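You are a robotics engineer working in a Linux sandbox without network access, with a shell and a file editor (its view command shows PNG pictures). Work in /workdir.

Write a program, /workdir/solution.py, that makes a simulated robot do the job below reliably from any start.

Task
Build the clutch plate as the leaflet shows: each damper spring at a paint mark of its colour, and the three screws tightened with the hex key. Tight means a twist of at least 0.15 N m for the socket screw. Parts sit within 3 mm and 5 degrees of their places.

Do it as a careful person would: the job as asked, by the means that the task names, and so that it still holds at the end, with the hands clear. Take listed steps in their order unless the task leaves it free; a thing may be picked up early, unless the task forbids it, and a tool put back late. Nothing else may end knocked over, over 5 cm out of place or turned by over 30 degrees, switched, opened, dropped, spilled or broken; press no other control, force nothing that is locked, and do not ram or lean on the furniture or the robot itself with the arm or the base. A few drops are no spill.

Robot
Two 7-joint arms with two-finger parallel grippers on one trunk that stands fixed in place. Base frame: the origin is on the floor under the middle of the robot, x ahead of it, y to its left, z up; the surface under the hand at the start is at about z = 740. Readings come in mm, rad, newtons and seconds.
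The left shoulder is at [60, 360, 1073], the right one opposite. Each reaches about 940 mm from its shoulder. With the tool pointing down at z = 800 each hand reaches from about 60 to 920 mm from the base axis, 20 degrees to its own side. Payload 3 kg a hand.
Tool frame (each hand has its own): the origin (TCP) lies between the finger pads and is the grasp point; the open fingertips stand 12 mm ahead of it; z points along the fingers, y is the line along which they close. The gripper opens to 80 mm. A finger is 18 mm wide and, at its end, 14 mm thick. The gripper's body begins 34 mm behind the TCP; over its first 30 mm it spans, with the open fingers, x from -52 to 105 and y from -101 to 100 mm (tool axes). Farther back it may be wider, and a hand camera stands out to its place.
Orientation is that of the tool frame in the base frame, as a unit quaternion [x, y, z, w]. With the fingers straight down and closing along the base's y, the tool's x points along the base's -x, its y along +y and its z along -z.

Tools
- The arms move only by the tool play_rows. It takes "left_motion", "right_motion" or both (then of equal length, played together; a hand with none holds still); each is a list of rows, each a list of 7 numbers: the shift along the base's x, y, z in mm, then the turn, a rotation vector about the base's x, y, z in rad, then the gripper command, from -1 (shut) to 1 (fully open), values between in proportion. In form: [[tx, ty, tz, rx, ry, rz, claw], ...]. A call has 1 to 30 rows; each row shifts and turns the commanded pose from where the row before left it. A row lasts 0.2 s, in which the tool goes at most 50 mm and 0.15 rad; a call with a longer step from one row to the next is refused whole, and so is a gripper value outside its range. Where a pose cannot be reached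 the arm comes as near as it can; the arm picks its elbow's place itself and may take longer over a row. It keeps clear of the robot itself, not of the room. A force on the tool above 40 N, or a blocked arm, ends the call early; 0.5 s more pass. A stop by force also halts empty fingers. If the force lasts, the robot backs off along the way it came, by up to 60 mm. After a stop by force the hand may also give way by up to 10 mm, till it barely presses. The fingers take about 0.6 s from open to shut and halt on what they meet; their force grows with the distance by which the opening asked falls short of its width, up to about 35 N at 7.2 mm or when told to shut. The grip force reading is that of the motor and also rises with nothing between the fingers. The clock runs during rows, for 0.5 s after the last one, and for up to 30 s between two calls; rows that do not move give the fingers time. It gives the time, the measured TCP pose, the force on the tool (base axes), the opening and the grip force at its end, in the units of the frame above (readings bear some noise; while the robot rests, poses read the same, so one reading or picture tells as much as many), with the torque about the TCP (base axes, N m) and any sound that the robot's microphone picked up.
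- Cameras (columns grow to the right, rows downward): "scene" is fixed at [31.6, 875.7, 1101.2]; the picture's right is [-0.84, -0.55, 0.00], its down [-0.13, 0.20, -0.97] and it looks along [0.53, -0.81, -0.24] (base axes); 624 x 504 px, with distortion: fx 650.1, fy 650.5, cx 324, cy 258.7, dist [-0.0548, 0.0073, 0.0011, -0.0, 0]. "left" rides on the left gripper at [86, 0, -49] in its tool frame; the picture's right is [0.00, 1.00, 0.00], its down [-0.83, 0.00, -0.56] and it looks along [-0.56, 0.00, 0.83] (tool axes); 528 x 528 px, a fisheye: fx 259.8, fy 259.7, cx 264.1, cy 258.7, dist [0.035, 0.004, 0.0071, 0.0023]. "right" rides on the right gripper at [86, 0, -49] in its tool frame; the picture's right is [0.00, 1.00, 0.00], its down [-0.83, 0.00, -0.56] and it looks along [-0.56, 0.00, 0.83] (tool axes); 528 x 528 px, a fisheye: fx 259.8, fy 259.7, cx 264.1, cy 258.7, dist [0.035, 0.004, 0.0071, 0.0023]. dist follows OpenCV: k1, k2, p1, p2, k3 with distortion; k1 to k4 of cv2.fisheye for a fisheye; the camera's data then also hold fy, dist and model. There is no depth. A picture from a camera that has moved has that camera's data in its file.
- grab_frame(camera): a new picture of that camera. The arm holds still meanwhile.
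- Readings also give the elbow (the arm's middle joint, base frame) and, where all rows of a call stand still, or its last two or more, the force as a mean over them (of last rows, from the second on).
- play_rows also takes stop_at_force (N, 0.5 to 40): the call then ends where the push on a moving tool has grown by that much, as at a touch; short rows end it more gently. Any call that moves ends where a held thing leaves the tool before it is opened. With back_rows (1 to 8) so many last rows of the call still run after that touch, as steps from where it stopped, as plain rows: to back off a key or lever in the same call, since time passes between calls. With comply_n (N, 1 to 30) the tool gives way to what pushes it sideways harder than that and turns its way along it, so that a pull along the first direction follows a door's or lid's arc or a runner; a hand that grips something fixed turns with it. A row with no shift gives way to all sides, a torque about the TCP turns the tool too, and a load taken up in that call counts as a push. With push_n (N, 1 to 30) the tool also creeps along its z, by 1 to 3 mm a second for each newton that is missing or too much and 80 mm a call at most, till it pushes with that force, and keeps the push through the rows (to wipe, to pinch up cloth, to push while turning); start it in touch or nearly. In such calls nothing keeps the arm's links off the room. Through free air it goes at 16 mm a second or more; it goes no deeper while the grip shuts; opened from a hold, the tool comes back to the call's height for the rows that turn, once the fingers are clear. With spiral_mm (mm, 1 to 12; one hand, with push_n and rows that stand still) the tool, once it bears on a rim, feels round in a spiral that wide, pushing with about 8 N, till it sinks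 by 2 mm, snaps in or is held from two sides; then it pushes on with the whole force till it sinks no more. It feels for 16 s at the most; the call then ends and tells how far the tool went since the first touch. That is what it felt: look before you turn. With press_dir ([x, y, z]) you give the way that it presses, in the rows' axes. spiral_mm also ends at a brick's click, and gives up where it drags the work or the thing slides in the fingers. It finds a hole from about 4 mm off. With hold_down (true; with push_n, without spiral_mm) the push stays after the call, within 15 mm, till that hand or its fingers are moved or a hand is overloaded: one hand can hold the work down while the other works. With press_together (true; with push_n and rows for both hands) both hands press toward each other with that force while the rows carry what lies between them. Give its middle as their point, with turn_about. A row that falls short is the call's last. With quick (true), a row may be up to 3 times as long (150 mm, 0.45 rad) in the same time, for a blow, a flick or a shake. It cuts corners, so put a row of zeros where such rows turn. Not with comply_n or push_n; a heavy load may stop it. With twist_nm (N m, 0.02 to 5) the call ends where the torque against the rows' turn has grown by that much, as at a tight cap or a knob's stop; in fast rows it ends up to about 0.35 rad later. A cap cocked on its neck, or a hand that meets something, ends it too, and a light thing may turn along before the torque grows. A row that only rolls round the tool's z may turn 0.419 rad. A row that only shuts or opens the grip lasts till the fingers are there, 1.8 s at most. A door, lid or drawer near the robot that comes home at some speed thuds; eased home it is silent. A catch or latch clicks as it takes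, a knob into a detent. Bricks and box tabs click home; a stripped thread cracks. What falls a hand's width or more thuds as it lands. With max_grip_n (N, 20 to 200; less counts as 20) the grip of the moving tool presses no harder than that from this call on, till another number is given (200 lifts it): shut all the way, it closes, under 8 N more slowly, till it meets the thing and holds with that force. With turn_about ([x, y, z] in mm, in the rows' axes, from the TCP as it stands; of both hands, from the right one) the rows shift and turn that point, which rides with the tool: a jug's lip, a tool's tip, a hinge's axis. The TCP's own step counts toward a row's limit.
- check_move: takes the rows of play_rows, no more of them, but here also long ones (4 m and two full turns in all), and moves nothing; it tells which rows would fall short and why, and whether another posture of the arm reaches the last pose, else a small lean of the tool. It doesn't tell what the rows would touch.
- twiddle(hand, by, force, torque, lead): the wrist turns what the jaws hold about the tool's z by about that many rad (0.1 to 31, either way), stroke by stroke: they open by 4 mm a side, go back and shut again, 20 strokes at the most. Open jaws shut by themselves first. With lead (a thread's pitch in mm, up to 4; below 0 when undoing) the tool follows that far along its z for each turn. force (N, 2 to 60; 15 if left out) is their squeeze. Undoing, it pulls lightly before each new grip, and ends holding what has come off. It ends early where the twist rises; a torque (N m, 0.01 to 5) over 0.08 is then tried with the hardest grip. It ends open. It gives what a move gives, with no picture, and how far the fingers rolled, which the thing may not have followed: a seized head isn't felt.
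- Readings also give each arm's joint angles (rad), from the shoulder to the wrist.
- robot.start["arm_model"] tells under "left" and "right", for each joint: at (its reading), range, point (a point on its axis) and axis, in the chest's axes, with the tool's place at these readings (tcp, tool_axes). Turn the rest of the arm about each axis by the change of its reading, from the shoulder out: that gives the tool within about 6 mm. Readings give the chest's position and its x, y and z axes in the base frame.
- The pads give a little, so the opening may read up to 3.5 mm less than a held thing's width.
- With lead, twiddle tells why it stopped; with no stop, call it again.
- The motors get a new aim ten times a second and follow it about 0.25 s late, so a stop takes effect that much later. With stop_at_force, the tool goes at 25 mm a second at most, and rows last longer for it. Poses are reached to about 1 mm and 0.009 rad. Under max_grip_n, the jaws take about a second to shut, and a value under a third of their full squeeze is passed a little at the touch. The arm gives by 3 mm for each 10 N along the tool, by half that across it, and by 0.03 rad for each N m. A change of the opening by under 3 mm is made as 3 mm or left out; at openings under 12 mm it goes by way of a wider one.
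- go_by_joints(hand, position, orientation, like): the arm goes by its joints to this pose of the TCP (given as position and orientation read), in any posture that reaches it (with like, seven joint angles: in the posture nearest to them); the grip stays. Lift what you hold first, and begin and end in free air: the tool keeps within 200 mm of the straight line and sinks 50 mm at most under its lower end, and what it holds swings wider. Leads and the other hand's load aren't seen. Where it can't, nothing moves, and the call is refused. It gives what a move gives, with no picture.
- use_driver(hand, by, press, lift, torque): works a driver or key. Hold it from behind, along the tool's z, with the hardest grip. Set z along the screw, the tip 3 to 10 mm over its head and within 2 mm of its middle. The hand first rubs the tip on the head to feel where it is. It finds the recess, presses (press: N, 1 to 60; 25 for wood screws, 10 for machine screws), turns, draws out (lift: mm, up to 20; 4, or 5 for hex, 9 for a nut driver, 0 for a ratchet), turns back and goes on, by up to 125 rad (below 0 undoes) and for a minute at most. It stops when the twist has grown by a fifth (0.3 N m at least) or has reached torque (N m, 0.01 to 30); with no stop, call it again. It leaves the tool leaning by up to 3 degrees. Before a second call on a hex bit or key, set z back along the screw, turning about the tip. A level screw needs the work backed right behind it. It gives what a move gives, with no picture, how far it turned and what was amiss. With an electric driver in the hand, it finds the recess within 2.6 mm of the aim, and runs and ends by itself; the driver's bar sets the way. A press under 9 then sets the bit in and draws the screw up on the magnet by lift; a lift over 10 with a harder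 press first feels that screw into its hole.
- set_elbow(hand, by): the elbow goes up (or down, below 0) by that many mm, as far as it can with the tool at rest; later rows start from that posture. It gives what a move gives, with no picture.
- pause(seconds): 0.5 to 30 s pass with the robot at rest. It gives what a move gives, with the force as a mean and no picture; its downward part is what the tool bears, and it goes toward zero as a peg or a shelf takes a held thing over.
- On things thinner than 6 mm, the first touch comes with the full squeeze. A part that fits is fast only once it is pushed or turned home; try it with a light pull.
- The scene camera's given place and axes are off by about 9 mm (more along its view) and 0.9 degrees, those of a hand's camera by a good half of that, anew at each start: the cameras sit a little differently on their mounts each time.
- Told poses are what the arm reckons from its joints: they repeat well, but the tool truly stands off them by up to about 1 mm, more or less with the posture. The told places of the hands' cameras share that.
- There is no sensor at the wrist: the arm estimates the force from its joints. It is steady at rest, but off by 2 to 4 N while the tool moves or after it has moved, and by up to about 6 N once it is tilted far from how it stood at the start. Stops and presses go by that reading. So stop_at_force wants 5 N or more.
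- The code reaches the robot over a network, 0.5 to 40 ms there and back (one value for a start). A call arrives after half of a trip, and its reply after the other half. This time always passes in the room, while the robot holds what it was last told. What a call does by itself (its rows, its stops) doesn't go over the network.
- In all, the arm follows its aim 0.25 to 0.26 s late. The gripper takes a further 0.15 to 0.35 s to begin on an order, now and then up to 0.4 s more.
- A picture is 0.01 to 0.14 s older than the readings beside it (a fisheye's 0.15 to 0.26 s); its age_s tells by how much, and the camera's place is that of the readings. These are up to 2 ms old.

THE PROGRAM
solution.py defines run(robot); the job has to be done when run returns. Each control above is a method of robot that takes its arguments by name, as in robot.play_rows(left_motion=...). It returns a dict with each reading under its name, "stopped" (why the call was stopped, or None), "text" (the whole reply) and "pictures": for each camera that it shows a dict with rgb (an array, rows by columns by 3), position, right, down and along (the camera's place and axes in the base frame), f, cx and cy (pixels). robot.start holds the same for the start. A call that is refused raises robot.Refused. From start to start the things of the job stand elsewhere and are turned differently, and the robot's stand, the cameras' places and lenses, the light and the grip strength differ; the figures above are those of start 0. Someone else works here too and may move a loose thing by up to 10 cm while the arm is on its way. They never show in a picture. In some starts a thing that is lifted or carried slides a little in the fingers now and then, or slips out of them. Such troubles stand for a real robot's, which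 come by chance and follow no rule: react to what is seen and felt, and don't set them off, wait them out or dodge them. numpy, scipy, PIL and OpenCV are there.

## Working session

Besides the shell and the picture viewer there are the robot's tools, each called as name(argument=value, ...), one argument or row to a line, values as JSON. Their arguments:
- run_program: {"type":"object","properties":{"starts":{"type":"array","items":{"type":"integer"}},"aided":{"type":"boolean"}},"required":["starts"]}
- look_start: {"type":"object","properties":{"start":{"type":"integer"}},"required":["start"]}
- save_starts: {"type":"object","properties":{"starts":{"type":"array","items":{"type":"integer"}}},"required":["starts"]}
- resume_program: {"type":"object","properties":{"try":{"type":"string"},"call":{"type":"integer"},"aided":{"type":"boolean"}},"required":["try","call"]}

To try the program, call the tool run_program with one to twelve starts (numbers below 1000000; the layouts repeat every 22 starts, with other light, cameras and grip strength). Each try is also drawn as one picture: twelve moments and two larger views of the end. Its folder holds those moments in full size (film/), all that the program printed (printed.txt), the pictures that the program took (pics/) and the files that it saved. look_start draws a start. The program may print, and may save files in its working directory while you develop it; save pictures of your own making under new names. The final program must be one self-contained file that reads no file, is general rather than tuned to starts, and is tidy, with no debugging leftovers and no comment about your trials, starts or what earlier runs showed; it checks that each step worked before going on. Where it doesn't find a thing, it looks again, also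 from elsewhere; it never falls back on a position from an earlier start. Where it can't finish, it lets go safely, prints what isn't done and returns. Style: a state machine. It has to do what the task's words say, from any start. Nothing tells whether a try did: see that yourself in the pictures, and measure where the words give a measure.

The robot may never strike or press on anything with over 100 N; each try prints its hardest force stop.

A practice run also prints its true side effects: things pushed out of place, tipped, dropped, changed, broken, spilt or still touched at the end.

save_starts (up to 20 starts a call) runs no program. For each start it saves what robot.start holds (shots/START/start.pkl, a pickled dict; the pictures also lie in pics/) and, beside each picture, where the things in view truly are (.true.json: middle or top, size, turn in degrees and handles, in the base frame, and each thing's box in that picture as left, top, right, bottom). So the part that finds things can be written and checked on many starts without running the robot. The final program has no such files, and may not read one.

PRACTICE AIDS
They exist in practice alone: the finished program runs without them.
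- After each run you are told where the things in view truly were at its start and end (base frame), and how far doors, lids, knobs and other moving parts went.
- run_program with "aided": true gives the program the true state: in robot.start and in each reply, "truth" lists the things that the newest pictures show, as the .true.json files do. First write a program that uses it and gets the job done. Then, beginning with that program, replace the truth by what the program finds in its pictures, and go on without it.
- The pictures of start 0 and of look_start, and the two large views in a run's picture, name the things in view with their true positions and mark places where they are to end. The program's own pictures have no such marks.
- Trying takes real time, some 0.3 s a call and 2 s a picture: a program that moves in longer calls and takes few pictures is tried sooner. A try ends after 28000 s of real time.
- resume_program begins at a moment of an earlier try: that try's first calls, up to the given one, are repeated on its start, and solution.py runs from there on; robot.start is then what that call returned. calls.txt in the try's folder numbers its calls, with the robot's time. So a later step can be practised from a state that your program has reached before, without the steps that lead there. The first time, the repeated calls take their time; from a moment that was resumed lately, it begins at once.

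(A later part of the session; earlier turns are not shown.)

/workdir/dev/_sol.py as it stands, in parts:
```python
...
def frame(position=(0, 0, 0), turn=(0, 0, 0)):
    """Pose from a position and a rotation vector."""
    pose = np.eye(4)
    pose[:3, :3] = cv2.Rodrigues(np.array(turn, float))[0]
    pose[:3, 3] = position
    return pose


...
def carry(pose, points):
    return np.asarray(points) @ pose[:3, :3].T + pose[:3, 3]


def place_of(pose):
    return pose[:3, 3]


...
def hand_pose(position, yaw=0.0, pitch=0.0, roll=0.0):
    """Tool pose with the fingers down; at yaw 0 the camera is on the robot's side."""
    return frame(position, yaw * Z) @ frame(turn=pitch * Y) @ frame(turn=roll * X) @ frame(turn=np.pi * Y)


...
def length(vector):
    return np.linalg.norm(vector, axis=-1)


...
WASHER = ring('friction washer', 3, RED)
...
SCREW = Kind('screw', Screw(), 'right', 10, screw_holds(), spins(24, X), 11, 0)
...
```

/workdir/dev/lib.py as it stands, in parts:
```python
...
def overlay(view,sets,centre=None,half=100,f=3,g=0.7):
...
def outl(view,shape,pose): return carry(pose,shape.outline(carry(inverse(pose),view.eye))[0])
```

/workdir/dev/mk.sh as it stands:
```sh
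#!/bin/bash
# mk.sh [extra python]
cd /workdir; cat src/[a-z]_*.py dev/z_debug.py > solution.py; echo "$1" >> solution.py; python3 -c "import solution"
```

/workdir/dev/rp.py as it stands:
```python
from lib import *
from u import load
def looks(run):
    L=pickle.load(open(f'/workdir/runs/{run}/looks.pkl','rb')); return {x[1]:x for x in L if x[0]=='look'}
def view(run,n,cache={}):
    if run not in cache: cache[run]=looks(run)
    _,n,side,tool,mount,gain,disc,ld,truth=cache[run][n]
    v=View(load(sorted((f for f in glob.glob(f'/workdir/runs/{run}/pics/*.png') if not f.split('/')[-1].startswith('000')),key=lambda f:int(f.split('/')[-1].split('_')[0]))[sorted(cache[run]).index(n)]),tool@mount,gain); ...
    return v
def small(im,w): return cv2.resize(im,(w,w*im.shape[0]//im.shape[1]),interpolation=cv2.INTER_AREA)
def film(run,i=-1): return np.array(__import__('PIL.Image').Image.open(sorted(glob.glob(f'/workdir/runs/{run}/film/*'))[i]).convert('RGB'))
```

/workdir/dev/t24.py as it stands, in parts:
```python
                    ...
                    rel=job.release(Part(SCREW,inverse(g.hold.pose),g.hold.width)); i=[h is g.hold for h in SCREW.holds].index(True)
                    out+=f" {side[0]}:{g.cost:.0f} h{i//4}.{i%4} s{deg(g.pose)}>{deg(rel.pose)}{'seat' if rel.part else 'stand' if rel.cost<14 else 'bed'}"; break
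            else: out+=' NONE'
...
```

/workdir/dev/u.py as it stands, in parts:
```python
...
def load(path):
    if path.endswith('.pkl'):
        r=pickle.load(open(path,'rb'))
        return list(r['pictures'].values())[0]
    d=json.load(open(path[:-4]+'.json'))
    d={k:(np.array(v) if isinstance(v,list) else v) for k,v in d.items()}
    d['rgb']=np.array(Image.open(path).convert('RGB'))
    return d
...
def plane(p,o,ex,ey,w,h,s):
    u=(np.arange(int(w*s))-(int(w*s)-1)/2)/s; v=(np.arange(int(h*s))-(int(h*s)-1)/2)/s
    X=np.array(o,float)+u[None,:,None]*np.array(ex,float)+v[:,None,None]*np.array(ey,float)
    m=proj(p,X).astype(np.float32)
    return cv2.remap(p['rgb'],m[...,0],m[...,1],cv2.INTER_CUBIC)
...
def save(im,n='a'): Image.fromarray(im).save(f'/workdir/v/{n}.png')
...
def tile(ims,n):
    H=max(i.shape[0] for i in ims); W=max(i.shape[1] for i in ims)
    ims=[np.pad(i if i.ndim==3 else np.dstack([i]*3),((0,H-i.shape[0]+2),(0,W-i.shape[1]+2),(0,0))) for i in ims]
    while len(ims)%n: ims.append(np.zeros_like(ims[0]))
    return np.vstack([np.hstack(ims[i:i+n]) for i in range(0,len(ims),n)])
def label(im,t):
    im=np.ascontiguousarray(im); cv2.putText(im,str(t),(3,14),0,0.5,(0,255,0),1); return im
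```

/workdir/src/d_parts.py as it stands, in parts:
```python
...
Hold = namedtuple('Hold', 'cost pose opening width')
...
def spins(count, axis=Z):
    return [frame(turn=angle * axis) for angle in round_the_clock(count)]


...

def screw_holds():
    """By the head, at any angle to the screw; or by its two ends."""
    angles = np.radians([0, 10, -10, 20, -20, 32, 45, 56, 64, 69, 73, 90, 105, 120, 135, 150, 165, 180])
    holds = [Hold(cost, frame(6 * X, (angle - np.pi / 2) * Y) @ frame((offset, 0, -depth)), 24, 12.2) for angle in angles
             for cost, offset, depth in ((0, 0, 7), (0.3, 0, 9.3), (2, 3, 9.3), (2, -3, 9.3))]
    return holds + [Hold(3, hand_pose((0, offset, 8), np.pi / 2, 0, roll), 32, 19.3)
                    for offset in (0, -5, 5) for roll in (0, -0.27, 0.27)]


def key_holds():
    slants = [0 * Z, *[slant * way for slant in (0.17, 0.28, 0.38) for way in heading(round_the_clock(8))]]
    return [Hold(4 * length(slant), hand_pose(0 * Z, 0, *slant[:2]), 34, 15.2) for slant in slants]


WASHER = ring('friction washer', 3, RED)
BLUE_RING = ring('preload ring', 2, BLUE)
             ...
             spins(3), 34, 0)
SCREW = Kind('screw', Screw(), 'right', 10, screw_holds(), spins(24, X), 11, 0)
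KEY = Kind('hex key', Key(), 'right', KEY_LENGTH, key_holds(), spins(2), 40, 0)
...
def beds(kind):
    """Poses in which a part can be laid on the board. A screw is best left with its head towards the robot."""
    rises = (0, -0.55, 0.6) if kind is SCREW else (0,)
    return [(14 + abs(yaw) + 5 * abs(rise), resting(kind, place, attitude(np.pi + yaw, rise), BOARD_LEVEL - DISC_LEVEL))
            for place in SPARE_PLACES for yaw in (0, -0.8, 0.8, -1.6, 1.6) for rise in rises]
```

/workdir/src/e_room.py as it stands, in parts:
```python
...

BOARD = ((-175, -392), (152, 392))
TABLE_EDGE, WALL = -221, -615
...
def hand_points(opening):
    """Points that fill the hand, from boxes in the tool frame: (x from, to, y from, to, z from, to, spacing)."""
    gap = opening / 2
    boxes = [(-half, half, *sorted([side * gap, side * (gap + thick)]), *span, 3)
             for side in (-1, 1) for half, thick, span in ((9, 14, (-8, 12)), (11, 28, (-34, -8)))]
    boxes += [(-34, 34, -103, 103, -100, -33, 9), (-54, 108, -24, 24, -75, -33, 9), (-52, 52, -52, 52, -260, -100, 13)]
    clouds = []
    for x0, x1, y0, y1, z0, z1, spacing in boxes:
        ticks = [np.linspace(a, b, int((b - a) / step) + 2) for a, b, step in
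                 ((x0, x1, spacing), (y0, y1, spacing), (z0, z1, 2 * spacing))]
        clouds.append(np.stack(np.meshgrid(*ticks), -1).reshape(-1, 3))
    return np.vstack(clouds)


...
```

run_program(
  starts=[0],
  aided=true,
)

```text
start 0: the program ran to its end; ended at 9 s after 7 calls; force stops 0; side effects: none; picture: runs/013_start0/film.png
truly, at the start (base frame, mm): splined hub middle [607.0, 332.0, 768.0], turned -90.0 degrees; damper cover middle [611.0, -266.0, 759.0], turned -179.0 degrees; friction washer middle [473.0, -120.0, 761.0], turned -90.0 degrees; friction washer middle [473.0, -270.0, 761.0], turned -90.0 degrees; blue preload ring middle [473.0, -195.0, 761.0], turned -90.0 degrees; red damper spring middle [560.0, 445.0, 762.0], turned -109.0 degrees; yellow damper spring middle [421.0, 405.0, 762.0], turned -90.0 degrees; red damper spring middle [472.0, 310.0, 762.0], turned -180.0 degrees; yellow damper spring middle [421.0, 337.0, 762.0], turned -90.0 degrees; red damper spring middle [483.0, 269.0, 762.0], turned -90.0 degrees; yellow damper spring middle [421.0, 269.0, 762.0], turned -90.0 degrees; socket screw middle [359.0, -36.0, 750.0], turned 148.0 degrees; socket screw middle [405.0, -158.0, 763.0], turned -90.0 degrees; socket screw middle [357.0, -198.0, 750.0], turned -165.0 degrees; long hex key middle [403.0, -280.0, 810.0], turned -90.0 degrees; clutch plate leaflet middle [836.0, 15.0, 873.0], turned -94.0 degrees
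truly, at the end (base frame, mm): splined hub middle [607.0, 332.0, 768.0], turned -90.0 degrees; damper cover middle [611.0, -266.0, 759.0], turned -179.0 degrees; friction washer middle [473.0, -120.0, 761.0], turned -90.0 degrees; friction washer middle [473.0, -270.0, 761.0], turned -90.0 degrees; blue preload ring middle [473.0, -195.0, 761.0], turned -90.0 degrees; red damper spring middle [560.0, 445.0, 762.0], turned -109.0 degrees; yellow damper spring middle [421.0, 405.0, 762.0], turned -90.0 degrees; red damper spring middle [472.0, 310.0, 762.0], turned -180.0 degrees; yellow damper spring middle [421.0, 337.0, 762.0], turned -90.0 degrees; red damper spring middle [483.0, 269.0, 762.0], turned -90.0 degrees; yellow damper spring middle [421.0, 269.0, 762.0], turned -90.0 degrees; socket screw middle [359.0, -36.0, 750.0], turned 148.0 degrees; socket screw middle [405.0, -158.0, 763.0], turned -90.0 degrees; socket screw middle [357.0, -198.0, 750.0], turned -165.0 degrees; long hex key middle [403.0, -280.0, 810.0], turned -90.0 degrees; clutch plate leaflet middle [836.0, 15.0, 873.0], turned -94.0 degrees
t=9 real=18 []
```

```bash
cd /workdir/dev && python3 - <<'E'
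from lib import *
import u
out=pickle.load(open('../runs/013_start0/hand.pkl','rb')); ims=[]
for (pose,pic),ax in zip(out,(0,1)):
    pic={k:(np.array(v) if isinstance(v,list) else v) for k,v in pic.items()}
    ex=pose[:3,ax]; ey=pose[:3,2]; o=carry(pose,(0,0,-80)); s=2.2
    im=u.plane(pic,o,ex,ey,260,240,s); H,W=im.shape[:2]
    for k in range(-13,14):
        x=int((W-1)/2+k*20*s); y=int((H-1)/2+k*20*s)
        if 0<=x<W: im[::5,x]=(0,160,255) if k else (255,0,255)
        if 0<=y<H: im[y,::5]=(0,160,255) if k!=4 else (255,0,255)
    ims.append(im)
save(tile(ims,2))
E
```

```text
(no output)
```

View /workdir/v/a.png

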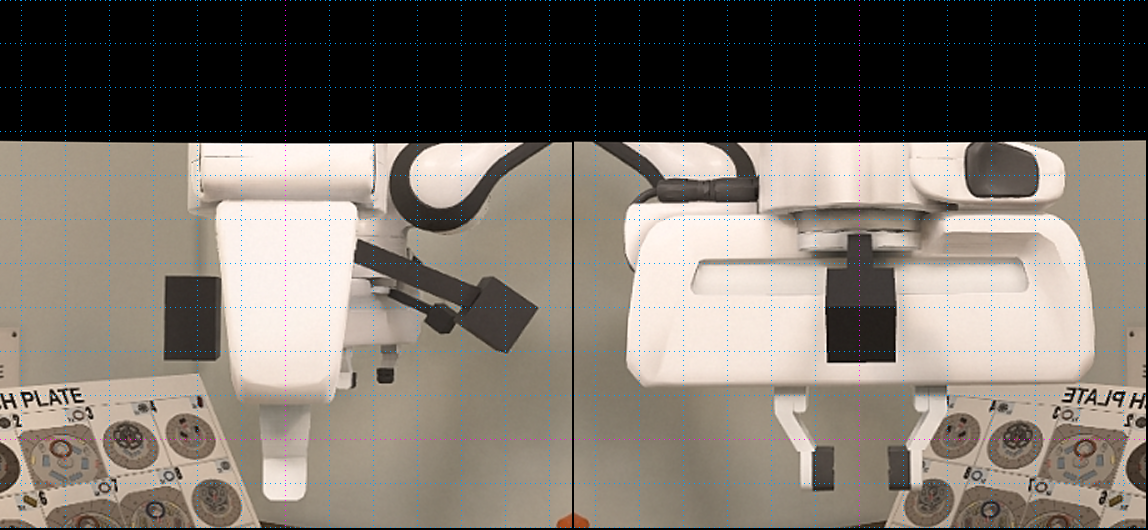

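```bash
cd /workdir && python3 - <<'E'
def sub(path, old, new, n=1):
    s=open(path).read(); assert s.count(old)>=1, (path, old); open(path,'w').write(s.replace(old,new,n))
R='src/e_room.py'
sub(R,"    boxes += [(-34, 34, -103, 103, -100, -33, 9), (-54, 108, -24, 24, -75, -33, 9), (-52, 52, -52, 52, -260, -100, 13)]\n",
"""    boxes += [(-23, 23, -103, 103, -60, -33, 9), (-29, 29, -103, 103, -98, -60, 9), (-33, 33, -105, 105, -150, -98, 11),
              (-54, -28, -27, 27, -92, -50, 9), (28, 80, -9, 9, -108, -68, 9), (76, 116, -16, 16, -92, -52, 9),
              (-46, 46, -46, 46, -260, -105, 13)]
""")
D='src/d_parts.py'
s=open(D).read(); a=s.index('def screw_holds'); b=s.index('def key_holds')
s=s[:a]+'''def screw_holds():
    """By the head, at any angle to the screw; by the shank from the tip's side; or by its two ends."""
    def pinch(point, degrees, offset, depth):
        return frame(point * X, np.radians(degrees - 90) * Y) @ frame((offset, 0, -depth))

    by_head = [Hold(cost, pinch(6, angle, offset, depth), 24, 12.2)
               for angle in (0, 10, -10, 20, -20, 32, 45, 56, 63, 69, 74, 90, 105, 120, 135, 150, 180)
               for cost, offset, depth in ((0, 0, 7), (0.3, 0, 9.3), (2, 3, 9.3), (2, -3, 9.3))]
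    by_shank = [Hold(0, pinch(-5, angle, 0, 9.3), 20, 7.3) for angle in (180, 165, -165, -150)]
    by_ends = [Hold(3, hand_pose((0, offset, 8), np.pi / 2, 0, roll), 30, 19.3)
               for offset in (0, -5, 5) for roll in (0, -0.27, 0.27)]
    return by_head + by_shank + by_ends


'''+s[b:]
s=s.replace("rises = (0, -0.55, 0.6)","rises = (0, -0.45, -0.65, 0.6)")
open(D,'w').write(s)
E
cd dev; python3 -c "import lib"; (python3 t24.py 0 1 2 3 4 5 6 7 8 9 10 > o1 2>&1 & python3 t24.py 11 12 13 14 15 16 17 18 19 20 21 > o2 2>&1; wait; cat o1 o2 | cut -d'|' -f1-4)
```

```text
0 | t180 r:22 h17.0 s0>53bed | t0 r:1 h0.1 s0>0seat | t180 r:22 h17.0 s0>53bed 
1 | t0 r:5 h1.1 s10>10seat | t75 NONE NONE | t0 r:5 h3.1 s20>20seat 
2 | t0 r:1 h0.1 s0>0seat | t0 r:1 h0.1 s0>0seat | t74 NONE NONE 
3 | t0 r:1 h0.1 s0>0seat | t180 r:22 h17.0 s0>53bed | t90 NONE NONE 
4 | t0 r:1 h0.1 s0>0seat | t89 NONE NONE | t89 NONE NONE 
5 | t43 r:23 h11.1 s47>0bed | t89 r:18 h19.2 s1>0bed r:18 h18.3 s1>0bed | t89 NONE NONE 
6 | t89 r:18 h18.3 s1>0bed r:17 h19.2 s1>0bed | t0 r:1 h0.1 s0>0seat | t0 r:3 h1.1 s10>10seat 
7 | t125 r:20 h13.2 s5>30bed | t0 r:1 h0.1 s0>0seat | t75 NONE NONE 
8 | t121 NONE | t0 r:1 h0.1 s0>0seat | t0 r:3 h1.1 s10>10seat 
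9 | t89 r:22 h18.3 s1>0bed r:20 h18.3 s15>0bed | t0 r:3 h0.1 s0>0seat | t89 l:18 h19.2 s1>0bed l:17 h18.3 s1>0bed 
10 | t180 r:24 h17.0 s0>53bed | t89 r:25 h19.2 s1>0bed r:25 h18.3 s1>0bed | t0 r:4 h1.1 s10>10seat 
11 | t74 NONE NONE | t89 NONE NONE | t0 r:3 h1.1 s10>10seat 
12 | t0 r:1 h0.1 s0>0seat | t0 r:1 h0.1 s0>0seat | t180 r:25 h17.0 s0>53bed 
13 | t90 l:21 h19.2 s0>0bed l:21 h18.3 s0>0bed | t74 NONE NONE | t0 r:5 h3.1 s20>20seat 
14 | t0 r:1 h0.1 s0>0seat | t0 r:1 h0.1 s0>0seat | t125 NONE 
15 | t180 r:22 h17.0 s0>53bed | t0 r:1 h0.1 s0>0seat | t0 r:3 h1.1 s10>10seat 
16 | t0 r:1 h0.1 s0>0seat | t74 NONE NONE | t89 NONE NONE 
17 | t85 NONE NONE | t0 r:1 h0.1 s0>0seat | t0 r:3 h1.1 s10>10seat 
18 | t89 r:18 h19.2 s1>0bed r:17 h18.3 s1>0bed | t0 r:1 h0.1 s0>0seat | t0 r:3 h1.1 s10>10seat 
19 | t0 r:1 h0.1 s0>0seat | t123 r:20 h13.2 s3>30bed | t0 r:3 h1.1 s10>10seat 
20 | t180 r:22 h17.0 s0>53bed | t0 r:1 h0.1 s0>0seat | t0 r:3 h1.1 s10>10seat 
21 | t180 r:22 h17.0 s0>53bed | t0 r:1 h0.1 s0>0seat | t0 r:3 h1.1 s10>10seat 
```

```bash
cd /workdir && python3 - <<'E'
def sub(path, old, new, n=1):
    s=open(path).read(); assert s.count(old)>=1, (path, old); open(path,'w').write(s.replace(old,new,n))
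D='src/d_parts.py'
sub(D,"(2, 3, 9.3), (2, -3, 9.3))]","(2, 3, 9.3), (2, -3, 9.3), (3, 5.5, 9.3), (3, -5.5, 9.3))]")
sub(D,'''[Hold(3, hand_pose((0, offset, 8), np.pi / 2, 0, roll), 30, 19.3)
               for offset in (0, -5, 5) for roll in (0, -0.27, 0.27)]''','''[Hold(depth / 3, hand_pose((0, offset, depth), np.pi / 2, 0, roll), 30, 19.3)
               for offset in (0, -5, 5) for depth in (7.5, 9.3) for roll in (0, -0.27, 0.27)]''')
sub(D,"rises = (0, -0.45, -0.65, 0.6)","rises = (0, 0.27, 0.6, -0.45, -0.65)")
sub(D,"spins(24, X)","spins(36, X)")
sub('src/e_room.py',"BOARD = ((-175,","BOARD = ((-174,")
E
cd dev; sed -i 's|h{i//4}.{i%4}|h{i//6}.{i%6}|' t24.py; python3 -c "import lib"; (python3 t24.py 1 2 3 4 5 7 > o1 2>&1 & python3 t24.py 8 11 13 14 16 17 > o2 2>&1; wait; cat o1 o2 | awk -F'|' '{print $1 $2 "|" $3 "|" $4, substr($0,length($0)-2)}')
```

```text
1  t0 r:5 h1.1 s10>10seat | t75 l:19 h20.0 s0>0bed l:18 h18.0 s0>0bed | t0 r:5 h3.1 s20>20seat   19
2  t0 r:1 h0.1 s0>0seat | t0 r:1 h0.1 s0>0seat | t74 r:19 h20.0 s1>0bed r:18 h18.0 s1>0bed   15
3  t0 r:1 h0.1 s0>0seat | t180 r:22 h17.0 s0>53bed | t90 r:24 h20.1 s10>0bed r:24 h19.1 s10>0bed   20
4  t0 r:1 h0.1 s0>0seat | t89 NONE NONE | t89 NONE NONE  0 9
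5  t43 r:10 h4.4 s23>20seat | t89 r:18 h19.4 s1>0bed r:17 h18.4 s1>0bed | t89 NONE r:22 h19.1 s50>0bed  0 9
7  t125 r:20 h13.2 s5>30bed | t0 r:1 h0.1 s0>0seat | t75 NONE l:20 h19.3 s10>0bed   10
8  t121 r:20 h13.4 s1>30bed | t0 r:1 h0.1 s0>0seat | t0 r:3 h1.1 s10>10seat   11
11  t74 NONE NONE | t89 NONE r:26 h13.4 s31>30bed | t0 r:2 h1.1 s10>10seat  0 9
13  t90 r:24 h20.1 s10>0bed r:24 h19.1 s10>0bed | t74 l:20 h20.0 s1>0bed l:19 h19.0 s1>0bed | t0 r:5 h3.1 s20>20seat   14
14  t0 r:1 h0.1 s0>0seat | t0 r:1 h0.1 s0>0seat | t125 NONE  0 7
16  t0 r:1 h0.1 s0>0seat | t74 r:19 h18.0 s1>0bed r:18 h18.0 s1>0bed | t89 r:21 h20.1 s10>0bed r:20 h19.1 s10>0bed   14
17  t85 r:19 h20.1 s5>0bed r:18 h19.1 s5>0bed | t0 r:1 h0.1 s0>0seat | t0 r:2 h1.1 s10>10seat  0 8
```

```bash
cd /workdir && cat > dev/hook_screws.txt <<'E'
def HOOK(job, state):
    if state.__name__ == 'next_step' and job.todo and job.todo[0].kind is WASHER:
        job.todo = job.todo[-4:] + job.todo[:-4]
    return state
E
dev/mk.sh "$(cat dev/hook_screws.txt)"
```

```text
(no output)
```

run_program(
  starts=[0,2,4,5,7,11,13,14],
  aided=true,
)

```text
start 0: the program ran to its end; ended at 721 s after 307 calls; force stops 0; side effects: clutch screw1 is still touched; picture: runs/014_start0/film.png
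truly, at the start (base frame, mm): splined hub middle [607.0, 332.0, 768.0], turned -90.0 degrees; damper cover middle [611.0, -266.0, 759.0], turned -179.0 degrees; friction washer middle [473.0, -120.0, 761.0], turned -90.0 degrees; friction washer middle [473.0, -270.0, 761.0], turned -90.0 degrees; blue preload ring middle [473.0, -195.0, 761.0], turned -90.0 degrees; red damper spring middle [560.0, 445.0, 762.0], turned -109.0 degrees; yellow damper spring middle [421.0, 405.0, 762.0], turned -90.0 degrees; red damper spring middle [472.0, 310.0, 762.0], turned -180.0 degrees; yellow damper spring middle [421.0, 337.0, 762.0], turned -90.0 degrees; red damper spring middle [483.0, 269.0, 762.0], turned -90.0 degrees; yellow damper spring middle [421.0, 269.0, 762.0], turned -90.0 degrees; socket screw middle [359.0, -36.0, 750.0], turned 148.0 degrees; socket screw middle [405.0, -158.0, 763.0], turned -90.0 degrees; socket screw middle [357.0, -198.0, 750.0], turned -165.0 degrees; long hex key middle [403.0, -280.0, 810.0], turned -90.0 degrees; clutch plate leaflet middle [836.0, 15.0, 873.0], turned -94.0 degrees
truly, at the end (base frame, mm): splined hub middle [607.0, 332.0, 768.0], turned -90.0 degrees; damper cover middle [611.0, -266.0, 759.0], turned -179.0 degrees; friction washer middle [473.0, -120.0, 761.0], turned -90.0 degrees; friction washer middle [473.0, -270.0, 761.0], turned -90.0 degrees; blue preload ring middle [473.0, -195.0, 761.0], turned -90.0 degrees; red damper spring middle [560.0, 445.0, 762.0], turned -109.0 degrees; yellow damper spring middle [421.0, 405.0, 762.0], turned -90.0 degrees; red damper spring middle [472.0, 310.0, 762.0], turned -180.0 degrees; yellow damper spring middle [421.0, 337.0, 762.0], turned -90.0 degrees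; red damper spring middle [483.0, 269.0, 762.0], turned -90.0 degrees; yellow damper spring middle [421.0, 269.0, 762.0], turned -90.0 degrees; socket screw middle [586.0, -223.0, 758.0], turned 153.0 degrees; socket screw middle [544.0, 123.0, 780.0], turned 100.0 degrees; socket screw middle [583.0, -134.0, 758.0], turned 8.0 degrees; lined clutch disc middle [547.0, 70.0, 788.0], turned -90.0 degrees; clutch job board middle [535.0, 70.0, 761.0], turned -90.0 degrees
Not done: screw, screw, hex key, friction washer, hub, red spring, red spring, red spring, yellow spring, yellow spring, yellow spring, friction washer, preload ring, cover
t=721 real=2140 ['46:the jaws did not close rightly on the screw', '221:the screw is not where it was seen', '240:the screw is not where it was seen', '253:the screw is not where it was seen', '272:the screw is not where it was seen', '289:the jaws did not close rightly on the screw']

start 2: the program ran to its end; ended at 325 s after 154 calls; force stops 0; side effects: none; picture: runs/014_start2/film.png
truly, at the start (base frame, mm): splined hub middle [794.0, 338.0, 768.0], turned -76.0 degrees; damper cover middle [807.0, -288.0, 759.0], turned -90.0 degrees; friction washer middle [673.0, -220.0, 761.0], turned -90.0 degrees; friction washer middle [673.0, -370.0, 761.0], turned -90.0 degrees; blue preload ring middle [673.0, -295.0, 761.0], turned -90.0 degrees; red damper spring middle [662.0, 347.0, 762.0], turned 120.0 degrees; yellow damper spring middle [661.0, 285.0, 762.0], turned -72.0 degrees; red damper spring middle [683.0, 237.0, 762.0], turned -90.0 degrees; yellow damper spring middle [588.0, 220.0, 762.0], turned 111.0 degrees; red damper spring middle [683.0, 169.0, 762.0], turned -90.0 degrees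; yellow damper spring middle [621.0, 169.0, 762.0], turned -90.0 degrees; socket screw middle [605.0, -210.0, 763.0], turned -90.0 degrees; socket screw middle [605.0, -258.0, 763.0], turned -90.0 degrees; socket screw middle [552.0, -286.0, 746.0], turned -124.0 degrees; long hex key middle [603.0, -380.0, 810.0], turned -90.0 degrees; lined clutch disc middle [747.0, -30.0, 788.0], turned -90.0 degrees
truly, at the end (base frame, mm): splined hub middle [794.0, 338.0, 768.0], turned -77.0 degrees; damper cover middle [807.0, -288.0, 759.0], turned -90.0 degrees; friction washer middle [673.0, -220.0, 761.0], turned -90.0 degrees; friction washer middle [673.0, -370.0, 761.0], turned -90.0 degrees; blue preload ring middle [673.0, -295.0, 761.0], turned -90.0 degrees; red damper spring middle [662.0, 347.0, 762.0], turned 120.0 degrees; yellow damper spring middle [661.0, 285.0, 762.0], turned -72.0 degrees; red damper spring middle [683.0, 237.0, 762.0], turned -90.0 degrees; yellow damper spring middle [588.0, 220.0, 762.0], turned 111.0 degrees; red damper spring middle [683.0, 169.0, 762.0], turned -90.0 degrees; yellow damper spring middle [621.0, 169.0, 762.0], turned -90.0 degrees; socket screw middle [605.0, -210.0, 763.0], turned -90.0 degrees; socket screw middle [605.0, -258.0, 763.0], turned -90.0 degrees; socket screw middle [552.0, -286.0, 746.0], turned -124.0 degrees; long hex key middle [603.0, -380.0, 810.0], turned -90.0 degrees; clutch job board middle [735.0, -30.0, 761.0], turned -90.0 degrees
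Not done: screw, screw, screw, hex key, friction washer, hub, red spring, red spring, red spring, yellow spring, yellow spring, yellow spring, friction washer, preload ring, cover
t=325 real=988 ['44:the jaws did not close rightly on the screw', '63:the jaws did not close rightly on the screw', '85:the screw is not where it was seen', '102:the jaws did not close rightly on the screw', '119:the jaws did not close rightly on the screw', '141:the screw is not where it was seen']

start 4: the program ran to its end; ended at 660 s after 343 calls; force stops 0; side effects: none; picture: runs/014_start4/film.png
truly, at the start (base frame, mm): splined hub middle [561.0, 420.0, 768.0], turned 177.0 degrees; damper cover middle [557.0, -188.0, 759.0], turned -90.0 degrees; friction washer middle [423.0, -120.0, 761.0], turned -90.0 degrees; friction washer middle [423.0, -270.0, 761.0], turned -90.0 degrees; blue preload ring middle [423.0, -195.0, 761.0], turned -90.0 degrees; red damper spring middle [476.0, 428.0, 762.0], turned -85.0 degrees; yellow damper spring middle [387.0, 453.0, 762.0], turned -62.0 degrees; red damper spring middle [433.0, 337.0, 762.0], turned -90.0 degrees; yellow damper spring middle [399.0, 391.0, 762.0], turned -48.0 degrees; red damper spring middle [525.0, 247.0, 762.0], turned -44.0 degrees; yellow damper spring middle [371.0, 269.0, 762.0], turned -90.0 degrees; socket screw middle [355.0, -110.0, 763.0], turned -90.0 degrees; socket screw middle [372.0, -149.0, 758.0], turned 21.0 degrees; socket screw middle [336.0, -210.0, 758.0], turned 145.0 degrees; lined clutch disc middle [497.0, 70.0, 788.0], turned -90.0 degrees; long hex key middle [353.0, -280.0, 810.0], turned -90.0 degrees
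truly, at the end (base frame, mm): splined hub middle [561.0, 420.0, 768.0], turned 177.0 degrees; damper cover middle [557.0, -188.0, 759.0], turned -90.0 degrees; friction washer middle [423.0, -120.0, 761.0], turned -90.0 degrees; friction washer middle [423.0, -270.0, 761.0], turned -90.0 degrees; blue preload ring middle [423.0, -195.0, 761.0], turned -90.0 degrees; red damper spring middle [476.0, 428.0, 762.0], turned -85.0 degrees; yellow damper spring middle [387.0, 453.0, 762.0], turned -62.0 degrees; red damper spring middle [433.0, 337.0, 762.0], turned -90.0 degrees; yellow damper spring middle [399.0, 391.0, 762.0], turned -48.0 degrees; red damper spring middle [525.0, 247.0, 762.0], turned -44.0 degrees; yellow damper spring middle [371.0, 269.0, 762.0], turned -90.0 degrees; socket screw middle [464.0, 103.0, 781.0], turned -96.0 degrees; socket screw middle [526.0, -141.0, 761.0], turned 88.0 degrees; lined clutch disc middle [497.0, 70.0, 788.0], turned -90.0 degrees; clutch job board middle [485.0, 70.0, 761.0], turned -90.0 degrees; clutch plate leaflet middle [788.0, 106.0, 873.0], turned -85.0 degrees
Not done: screw, screw, hex key, friction washer, hub, red spring, red spring, red spring, yellow spring, yellow spring, yellow spring, friction washer, preload ring, cover
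t=660 real=1883 ['114:the jaws did not close rightly on the screw', '136:the screw is not where it was seen', '168:the jaws did not close rightly on the screw', '234:the screw is not where it was seen', '261:the screw is not where it was seen', '315:the screw is not where it was seen']

start 5: the program ran to its end; ended at 898 s after 463 calls; force stops 0; side effects: none; picture: runs/014_start5/film.png
truly, at the start (base frame, mm): splined hub middle [607.0, 332.0, 768.0], turned -90.0 degrees; damper cover middle [663.0, -269.0, 759.0], turned 47.0 degrees; friction washer middle [473.0, -120.0, 761.0], turned -90.0 degrees; friction washer middle [473.0, -270.0, 761.0], turned -90.0 degrees; blue preload ring middle [473.0, -195.0, 761.0], turned -90.0 degrees; red damper spring middle [541.0, 445.0, 762.0], turned -149.0 degrees; yellow damper spring middle [463.0, 514.0, 750.0], turned -10.0 degrees; red damper spring middle [483.0, 337.0, 762.0], turned -90.0 degrees; yellow damper spring middle [439.0, 369.0, 762.0], turned 8.0 degrees; red damper spring middle [483.0, 269.0, 762.0], turned -90.0 degrees; yellow damper spring middle [421.0, 269.0, 762.0], turned -90.0 degrees; socket screw middle [365.0, -47.0, 749.0], turned -180.0 degrees; socket screw middle [361.0, -137.0, 746.0], turned 157.0 degrees; socket screw middle [424.0, -210.0, 758.0], turned -9.0 degrees; clutch plate leaflet middle [839.0, 100.0, 873.0], turned -94.0 degrees; lined clutch disc middle [547.0, 70.0, 788.0], turned -90.0 degrees
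truly, at the end (base frame, mm): splined hub middle [607.0, 332.0, 768.0], turned -90.0 degrees; damper cover middle [663.0, -269.0, 759.0], turned 47.0 degrees; friction washer middle [473.0, -120.0, 761.0], turned -90.0 degrees; friction washer middle [473.0, -270.0, 761.0], turned -90.0 degrees; blue preload ring middle [473.0, -195.0, 761.0], turned -90.0 degrees; red damper spring middle [541.0, 445.0, 762.0], turned -150.0 degrees; yellow damper spring middle [463.0, 514.0, 750.0], turned -10.0 degrees; red damper spring middle [483.0, 337.0, 762.0], turned -90.0 degrees; yellow damper spring middle [439.0, 369.0, 762.0], turned 8.0 degrees; red damper spring middle [483.0, 269.0, 762.0], turned -90.0 degrees; yellow damper spring middle [421.0, 269.0, 762.0], turned -90.0 degrees; socket screw middle [477.0, 70.0, 795.0], turned -29.0 degrees; socket screw middle [361.0, -137.0, 746.0], turned 157.0 degrees; socket screw middle [582.0, 10.0, 795.0], turned 149.0 degrees; long hex key middle [403.0, -280.0, 810.0], turned -90.0 degrees; clutch job board middle [535.0, 70.0, 761.0], turned -90.0 degrees
Not done: screw, hex key, friction washer, hub, red spring, red spring, red spring, yellow spring, yellow spring, yellow spring, friction washer, preload ring, cover
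t=898 real=3078 ['302:the jaws did not close rightly on the screw', '337:the screw is not where it was seen', '355:the jaws did not close rightly on the screw', '373:the jaws did not close rightly on the screw', '409:the screw is not where it was seen', '436:the screw is not where it was seen']

start 7: the program ran to its end; ended at 407 s after 187 calls; force stops 0; side effects: none; picture: runs/014_start7/film.png
truly, at the start (base frame, mm): splined hub middle [609.0, 405.0, 768.0], turned -93.0 degrees; damper cover middle [610.0, -269.0, 759.0], turned 94.0 degrees; friction washer middle [423.0, -120.0, 761.0], turned -90.0 degrees; friction washer middle [423.0, -270.0, 761.0], turned -90.0 degrees; blue preload ring middle [423.0, -195.0, 761.0], turned -90.0 degrees; red damper spring middle [460.0, 437.0, 762.0], turned -126.0 degrees; yellow damper spring middle [339.0, 389.0, 762.0], turned -31.0 degrees; red damper spring middle [500.0, 288.0, 762.0], turned -54.0 degrees; yellow damper spring middle [326.0, 316.0, 762.0], turned 159.0 degrees; red damper spring middle [433.0, 269.0, 762.0], turned -90.0 degrees; yellow damper spring middle [371.0, 269.0, 762.0], turned -90.0 degrees; socket screw middle [318.0, -88.0, 750.0], turned 166.0 degrees; socket screw middle [355.0, -158.0, 763.0], turned -90.0 degrees; socket screw middle [300.0, -251.0, 746.0], turned 59.0 degrees; lined clutch disc middle [497.0, 70.0, 788.0], turned -90.0 degrees; clutch job board middle [485.0, 70.0, 761.0], turned -90.0 degrees
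truly, at the end (base frame, mm): splined hub middle [609.0, 405.0, 768.0], turned -93.0 degrees; damper cover middle [610.0, -269.0, 759.0], turned 94.0 degrees; friction washer middle [423.0, -120.0, 761.0], turned -90.0 degrees; friction washer middle [423.0, -270.0, 761.0], turned -90.0 degrees; blue preload ring middle [423.0, -195.0, 761.0], turned -90.0 degrees; red damper spring middle [460.0, 437.0, 762.0], turned -126.0 degrees; yellow damper spring middle [339.0, 389.0, 762.0], turned -32.0 degrees; red damper spring middle [500.0, 288.0, 762.0], turned -54.0 degrees; yellow damper spring middle [326.0, 316.0, 762.0], turned 159.0 degrees; red damper spring middle [433.0, 269.0, 762.0], turned -90.0 degrees; yellow damper spring middle [371.0, 269.0, 762.0], turned -90.0 degrees; socket screw middle [531.0, -220.0, 758.0], turned -39.0 degrees; socket screw middle [580.0, -135.0, 758.0], turned -50.0 degrees; socket screw middle [300.0, -251.0, 746.0], turned 59.0 degrees; lined clutch disc middle [497.0, 70.0, 788.0], turned -90.0 degrees; clutch job board middle [485.0, 70.0, 761.0], turned -90.0 degrees
Not done: screw, screw, screw, hex key, friction washer, hub, red spring, red spring, red spring, yellow spring, yellow spring, yellow spring, friction washer, preload ring, cover
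t=407 real=1224 ['44:the jaws did not close rightly on the screw', '102:the screw is not where it was seen', '145:the jaws did not close rightly on the screw', '160:the screw is not where it was seen', '173:the screw is not where it was seen', '187:the screw is not where it was seen']

start 11: the program ran to its end; ended at 453 s after 197 calls; force stops 0; side effects: none; picture: runs/014_start11/film.png
truly, at the start (base frame, mm): splined hub middle [703.0, 352.0, 768.0], turned -150.0 degrees; damper cover middle [688.0, -323.0, 759.0], turned 2.0 degrees; friction washer middle [523.0, -170.0, 761.0], turned -90.0 degrees; friction washer middle [523.0, -320.0, 761.0], turned -90.0 degrees; blue preload ring middle [523.0, -245.0, 761.0], turned -90.0 degrees; red damper spring middle [533.0, 355.0, 762.0], turned -90.0 degrees; yellow damper spring middle [468.0, 397.0, 762.0], turned -91.0 degrees; red damper spring middle [533.0, 287.0, 762.0], turned -90.0 degrees; yellow damper spring middle [454.0, 312.0, 762.0], turned 159.0 degrees; red damper spring middle [533.0, 219.0, 762.0], turned -90.0 degrees; yellow damper spring middle [471.0, 219.0, 762.0], turned -90.0 degrees; socket screw middle [417.0, -187.0, 746.0], turned -41.0 degrees; socket screw middle [467.0, -221.0, 758.0], turned 111.0 degrees; socket screw middle [455.0, -256.0, 763.0], turned -90.0 degrees; long hex key middle [453.0, -330.0, 810.0], turned -90.0 degrees; lined clutch disc middle [597.0, 20.0, 788.0], turned -90.0 degrees
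truly, at the end (base frame, mm): splined hub middle [703.0, 352.0, 768.0], turned -150.0 degrees; damper cover middle [688.0, -323.0, 759.0], turned 2.0 degrees; friction washer middle [523.0, -170.0, 761.0], turned -90.0 degrees; friction washer middle [523.0, -320.0, 761.0], turned -90.0 degrees; blue preload ring middle [523.0, -245.0, 761.0], turned -90.0 degrees; red damper spring middle [533.0, 355.0, 762.0], turned -90.0 degrees; yellow damper spring middle [468.0, 397.0, 762.0], turned -91.0 degrees; red damper spring middle [533.0, 287.0, 762.0], turned -90.0 degrees; yellow damper spring middle [454.0, 312.0, 762.0], turned 159.0 degrees; red damper spring middle [533.0, 219.0, 762.0], turned -90.0 degrees; yellow damper spring middle [471.0, 219.0, 762.0], turned -90.0 degrees; socket screw middle [417.0, -187.0, 746.0], turned -41.0 degrees; socket screw middle [627.0, -256.0, 758.0], turned 89.0 degrees; socket screw middle [455.0, -256.0, 763.0], turned -90.0 degrees; long hex key middle [453.0, -330.0, 810.0], turned -90.0 degrees; clutch job board middle [585.0, 20.0, 761.0], turned -90.0 degrees
Not done: screw, screw, screw, hex key, friction washer, hub, red spring, red spring, red spring, yellow spring, yellow spring, yellow spring, friction washer, preload ring, cover
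t=453 real=1390 ['54:the screw cannot be grasped there', '101:the screw is not where it was seen', '120:the screw is not where it was seen', '141:the screw is not where it was seen', '156:the screw is not where it was seen', '183:the screw is not where it was seen']

start 13: the program ran to its end; ended at 715 s after 401 calls; force stops 0; side effects: none; picture: runs/014_start13/film.png
truly, at the start (base frame, mm): splined hub middle [507.0, 182.0, 768.0], turned -90.0 degrees; damper cover middle [507.0, -338.0, 759.0], turned -90.0 degrees; friction washer middle [373.0, -270.0, 761.0], turned -90.0 degrees; friction washer middle [373.0, -420.0, 761.0], turned -90.0 degrees; blue preload ring middle [373.0, -345.0, 761.0], turned -90.0 degrees; red damper spring middle [497.0, 297.0, 762.0], turned -162.0 degrees; yellow damper spring middle [335.0, 299.0, 762.0], turned -153.0 degrees; red damper spring middle [393.0, 231.0, 762.0], turned -16.0 degrees; yellow damper spring middle [321.0, 187.0, 762.0], turned -90.0 degrees; red damper spring middle [383.0, 119.0, 762.0], turned -90.0 degrees; yellow damper spring middle [321.0, 119.0, 762.0], turned -90.0 degrees; socket screw middle [266.0, -245.0, 747.0], turned 81.0 degrees; socket screw middle [264.0, -322.0, 746.0], turned -173.0 degrees; socket screw middle [305.0, -356.0, 763.0], turned -90.0 degrees; long hex key middle [303.0, -430.0, 810.0], turned -90.0 degrees; lined clutch disc middle [447.0, -80.0, 788.0], turned -90.0 degrees
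truly, at the end (base frame, mm): splined hub middle [507.0, 182.0, 768.0], turned -90.0 degrees; damper cover middle [507.0, -338.0, 759.0], turned -90.0 degrees; friction washer middle [373.0, -270.0, 761.0], turned -90.0 degrees; friction washer middle [373.0, -420.0, 761.0], turned -90.0 degrees; blue preload ring middle [373.0, -345.0, 761.0], turned -90.0 degrees; red damper spring middle [497.0, 297.0, 762.0], turned -162.0 degrees; yellow damper spring middle [335.0, 299.0, 762.0], turned -153.0 degrees; red damper spring middle [393.0, 231.0, 762.0], turned -16.0 degrees; yellow damper spring middle [321.0, 187.0, 762.0], turned -90.0 degrees; red damper spring middle [383.0, 119.0, 762.0], turned -90.0 degrees; yellow damper spring middle [321.0, 119.0, 762.0], turned -90.0 degrees; socket screw middle [266.0, -245.0, 747.0], turned 81.0 degrees; socket screw middle [264.0, -322.0, 746.0], turned -173.0 degrees; socket screw middle [306.0, -357.0, 763.0], turned -92.0 degrees; long hex key middle [303.0, -430.0, 810.0], turned -90.0 degrees; clutch job board middle [435.0, -80.0, 761.0], turned -90.0 degrees
Not done: screw, screw, screw, hex key, friction washer, hub, red spring, red spring, red spring, yellow spring, yellow spring, yellow spring, friction washer, preload ring, cover
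t=715 real=2113 ['65:the jaws did not close rightly on the screw', '142:the jaws did not close rightly on the screw', '175:the jaws did not close rightly on the screw', '233:the screw is not where it was seen', '295:the screw is not where it was seen', '384:the screw is not where it was seen']

start 14: the program ran to its end; ended at 609 s after 200 calls; force stops 0; side effects: none; picture: runs/014_start14/film.png
truly, at the start (base frame, mm): splined hub middle [607.0, 232.0, 768.0], turned -90.0 degrees; damper cover middle [621.0, -354.0, 759.0], turned -167.0 degrees; friction washer middle [473.0, -220.0, 761.0], turned -90.0 degrees; friction washer middle [473.0, -370.0, 761.0], turned -90.0 degrees; blue preload ring middle [473.0, -295.0, 761.0], turned -90.0 degrees; red damper spring middle [466.0, 354.0, 762.0], turned 154.0 degrees; yellow damper spring middle [412.0, 366.0, 762.0], turned 22.0 degrees; red damper spring middle [444.0, 264.0, 762.0], turned 173.0 degrees; yellow damper spring middle [385.0, 215.0, 762.0], turned 172.0 degrees; red damper spring middle [483.0, 169.0, 762.0], turned -90.0 degrees; yellow damper spring middle [421.0, 169.0, 762.0], turned -90.0 degrees; socket screw middle [405.0, -210.0, 763.0], turned -90.0 degrees; socket screw middle [405.0, -258.0, 763.0], turned -90.0 degrees; socket screw middle [368.0, -321.0, 750.0], turned -162.0 degrees; lined clutch disc middle [547.0, -30.0, 788.0], turned -90.0 degrees; long hex key middle [403.0, -380.0, 810.0], turned -90.0 degrees
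truly, at the end (base frame, mm): splined hub middle [607.0, 232.0, 768.0], turned -90.0 degrees; damper cover middle [621.0, -354.0, 759.0], turned -167.0 degrees; friction washer middle [473.0, -220.0, 761.0], turned -90.0 degrees; friction washer middle [473.0, -370.0, 761.0], turned -90.0 degrees; blue preload ring middle [473.0, -295.0, 761.0], turned -90.0 degrees; red damper spring middle [466.0, 354.0, 762.0], turned 154.0 degrees; yellow damper spring middle [412.0, 366.0, 762.0], turned 22.0 degrees; red damper spring middle [444.0, 264.0, 762.0], turned 173.0 degrees; yellow damper spring middle [385.0, 215.0, 762.0], turned 172.0 degrees; red damper spring middle [483.0, 169.0, 762.0], turned -90.0 degrees; yellow damper spring middle [421.0, 169.0, 762.0], turned -90.0 degrees; socket screw middle [501.0, 7.0, 781.0], turned 68.0 degrees; socket screw middle [406.0, -259.0, 763.0], turned -89.0 degrees; socket screw middle [368.0, -321.0, 750.0], turned -162.0 degrees; long hex key middle [403.0, -380.0, 810.0], turned -90.0 degrees; clutch job board middle [535.0, -30.0, 761.0], turned -90.0 degrees
Not done: screw, screw, hex key, friction washer, hub, red spring, red spring, red spring, yellow spring, yellow spring, yellow spring, friction washer, preload ring, cover
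t=609 real=1739 ['102:the jaws did not close rightly on the screw', '119:the jaws did not close rightly on the screw', '135:the jaws did not close rightly on the screw', '149:the screw is not where it was seen', '165:the jaws did not close rightly on the screw', '183:the jaws did not close rightly on the screw']
```

```bash
cd /workdir && grep -v "travel\|spot" runs/014_start2/log.txt | sed -n '22,75p' | cut -c1-220
```

```text
  29   37.0    dark [(0.85, [744.0, -70.0]), (0.85, [763.0, -70.0]), (0.8, [604.0, -210.0]), (0.79, [606.0, -259.0]), (0.73, [676.0, -321.0]), (0.73, [699.0, -297.0]), (0.7, [651.0, -309.0])]
  32   49.8   look right [ 660.6 -211.2  869.1] w 80.0 
  32   49.8    dark [(0.78, [603.0, -211.0]), (0.77, [605.0, -256.0])]
  35   52.4   look right [ 605.8 -208.8  828.6] w 80.0 
  35   52.4    fit screw [32, 35] q=0.37 [ 604.8 -209.1  768.8] d [ 1.7  1.6 -6.2] deg [  0.  -13.3  -6.3]
  35   52.4    fit screw [32, 35] q=0.43 [ 604.5 -209.4  773.6] d [-0.   0.   0.3] deg [-0.  -0.1  0.3]
  35   52.4    fit screw [32, 35] q=0.33 [ 606.4 -209.5  764. ] d [-0.3  0.   1.7] deg [-0.  -0.3  1.3]
  35   52.4    fit screw [32, 35] q=0.53 [ 607.6 -207.8  761.4] d [ 1.2  1.  -0.3] deg [-0.  -7.2 -6.1]
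  35   52.4    fit screw [32, 35] q=0.48 [ 607.  -210.2  761.7] d [0.3 0.2 0.5] deg [-0.  -0.4  5.8]
  35   52.4    fit screw [32, 35] q=0.55 [ 607.6 -207.8  761.4] d [-0.   0.1  0. ] deg [ 0.  0. -0.]
  35   52.4    fit screw [35] q=0.72 [ 607.8 -207.6  761.2] d [ 0.2  0.2 -0.2] deg [ 0.  0. -0.]
  35   52.4   aim screw [ 607.6 -207.8  761.4] axis [-152.5   67.1] cost 5.7 hold 18 slant 3 truth [([605.0, -210.0, 763.0], 0)]
  35   52.4 STATE pick screw 15
  36   59.1   grip right 24 -> 24.2
  40   61.7   look right [ 605.3 -208.9  806. ] w 24.2 
  40   61.7    fit screw [32, 35, 40] q=0.47 [ 607.9 -207.6  761.3] d [ 0.3  0.2 -0.1] deg [ 0.   1.9 -0.4]
  40   61.7    fit screw [32, 35, 40] q=0.48 [ 607.8 -207.5  761.5] d [-0.1  0.1  0.1] deg [0. 0. 0.]
  40   61.7    fit screw [40] q=0.70 [ 609.9 -206.1  759.2] d [ 2.1  1.4 -2.2] deg [0. 0. 0.]
  40   61.7   aim screw [ 607.8 -207.5  761.5] axis [-153.4   65.1] cost 5.8 hold 18 slant 5 truth [([605.0, -210.0, 763.0], 0)]
  40   61.7   grip right 24 -> 24.2
  42   66.5   feel [ 605.  -208.9  773.9] off [-0.  -0.2 -0.4] F [0.4, 1.3, 0.9] w 24.2
  43   67.6   grip right 0 -> 19.1
  44   69.0   grip right 24 -> 24.2
  44   69.0 TROUBLE the jaws did not close rightly on the screw
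  44   69.0 STATE recover screw 15
  46   71.7 STATE find screw 15
  50   83.3   look right [ 660.  -255.1  869.6] w 24.2 
  50   83.3    dark [(0.79, [603.0, -212.0]), (0.76, [605.0, -259.0]), (0.72, [642.0, -281.0]), (0.64, [557.0, -283.0])]
  54   87.3   look right [ 605.8 -255.5  829.4] w 24.2 
  54   87.3    fit screw [50, 54] q=0.27 [ 604.  -257.8  772.9] d [-0.5  1.  -2.1] deg [0.  1.6 8.8]
  54   87.3    fit screw [50, 54] q=0.56 [ 607.4 -257.8  761.1] d [-0.2  0.1  0.5] deg [ 0.  -0.8  0.5]
  54   87.3    fit screw [50, 54] q=0.52 [ 606.3 -255.   761.1] d [-0.3  2.3  0.2] deg [ -0.    1.3 -14.5]
  54   87.3    fit screw [50, 54] q=0.42 [ 607.3 -257.5  760.6] d [ 0.1  0.1 -0.4] deg [ 0.   0.4 -1.1]
  54   87.3    fit screw [50, 54] q=0.37 [ 604.  -257.5  776.2] d [-0.2 -0.1  1. ] deg [-0.  -0.2 -0.7]
  54   87.3    fit screw [50, 54] q=0.48 [ 607.4 -257.8  761.2] d [-0.  -0.   0.1] deg [-0.  0.  0.]
  54   87.3    fit screw [54] q=0.40 [ 607.4 -257.8  761.3] d [0. 0. 0.] deg [-0.  0.  0.]
  54   87.3   aim screw [ 607.4 -257.8  761.2] axis [170.7  70.9] cost 20.1 hold 47 slant 37 truth [([605.0, -258.0, 763.0], 0)]
  54   87.3 STATE pick screw 15
  54   87.3   grip right 24 -> 24.2
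  59   96.6   look right [ 615.5 -257.4  803. ] w 24.2 
  59   96.6    fit screw [50, 54, 59] q=0.50 [ 607.5 -257.9  761.3] d [ 0.2 -0.2  0.1] deg [-0.   1.2 -0.5]
  59   96.6    fit screw [50, 54, 59] q=0.45 [ 607.6 -257.9  761.3] d [ 0.  0. -0.] deg [-0. -0. -0.]
  59   96.6    fit screw [59] q=0.58 [ 608.2 -258.3  761.4] d [ 0.6 -0.4  0.1] deg [-0. -0. -0.]
  59   96.6   aim screw [ 607.6 -257.9  761.3] axis [169.3  69.7] cost 19.9 hold 47 slant 36 truth [([605.0, -258.0, 763.0], 0)]
  59   96.6   grip right 24 -> 24.2
  61  102.4   feel [ 615.4 -257.5  771.2] off [-0.1  0.4  0.1] F [-0.3, -1.9, 2.8] w 24.2
  62  103.6   grip right 0 -> 20.3
  63  104.8   grip right 24 -> 24.2
  63  104.8 TROUBLE the jaws did not close rightly on the screw
  63  104.8 STATE recover screw 15
  65  107.5 STATE find screw 15
  69  121.8   look right [ 730.4 -318.5  864.2] w 24.2 
  69  121.8    dark [(0.74, [676.0, -319.0]), (0.72, [694.0, -303.0]), (0.7, [647.0, -289.0]), (0.64, [670.0, -271.0])]
  73  125.2   look right [ 678.7 -317.2  823.8] w 24.2 
```

```bash
cd /workdir/dev && cat > sc.py <<'E'
"""screw inspection cases from runs: (run, views, rough pose, result pose, truth)"""
from rp import *
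import re
def cases(run):
    L=open(f'/workdir/runs/{run}/log.txt').read().split('\n'); P=pickle.load(open(f'/workdir/runs/{run}/looks.pkl','rb'))
    out={}
    for x in P:
        if x[0]=='fit' and x[1]=='screw' and len(x[2])>=2:
            c=out.setdefault(tuple(x[2][:2]),dict(run=run,rough=x[3],ns=x[2]))
            if len(x[2])==2: c['pose']=x[4]
            else: c['ns']=x[2]
    for c in out.values():
        c['views']=[view(run,n) for n in c['ns']]
        T=[t for v in c['views'] for t in v.truth if 'screw' in t['name'] and length((t['centre']-place_of(c['rough']))[:2])<16]
        c['truth']=T[0] if T else None
    return list(out.values())
def allcases(runs):
    return [c for r in runs for c in cases(r)]
if __name__=='__main__':
    C=allcases([f'014_start{k}' for k in (0,2,4,5,7,11,13,14)]); seen=set(); U=[]
    for c in C:
        t=c['truth']; key=(c['run'],t and tuple(t['centre']))
        if t and key not in seen: seen.add(key); U.append(c)
    print(len(C),len(U),sum(c['truth'] is None for c in C))
    pickle.dump(C,open('cases.pkl','wb'))
    ims=[]
    for c in [c for c in U if c['truth']['tilt']>0][:12]:
        for v in c['views'][:3]:
            ims.append(label(overlay(v,[outl(v,SCREW.shape,c['pose'])[::2]],c['truth']['centre'],33,3),f"{c['run'][9:]} {v.n} t{c['truth']['tilt']}"))
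        if len(c['views'])<3: ims.append(0*ims[-1])
    save(tile(ims,6))
E
python3 sc.py
```

```text
160 22 104Traceback (most recent call last):
  File "/workdir/dev/sc.py", line 29, in <module>
    ims.append(label(overlay(v,[outl(v,SCREW.shape,c['pose'])[::2]],c['truth']['centre'],33,3),f"{c['run'][9:]} {v.n} t{c['truth']['tilt']}"))
                                                                                                                 ^^^
AttributeError: 'View' object has no attribute 'n'
```

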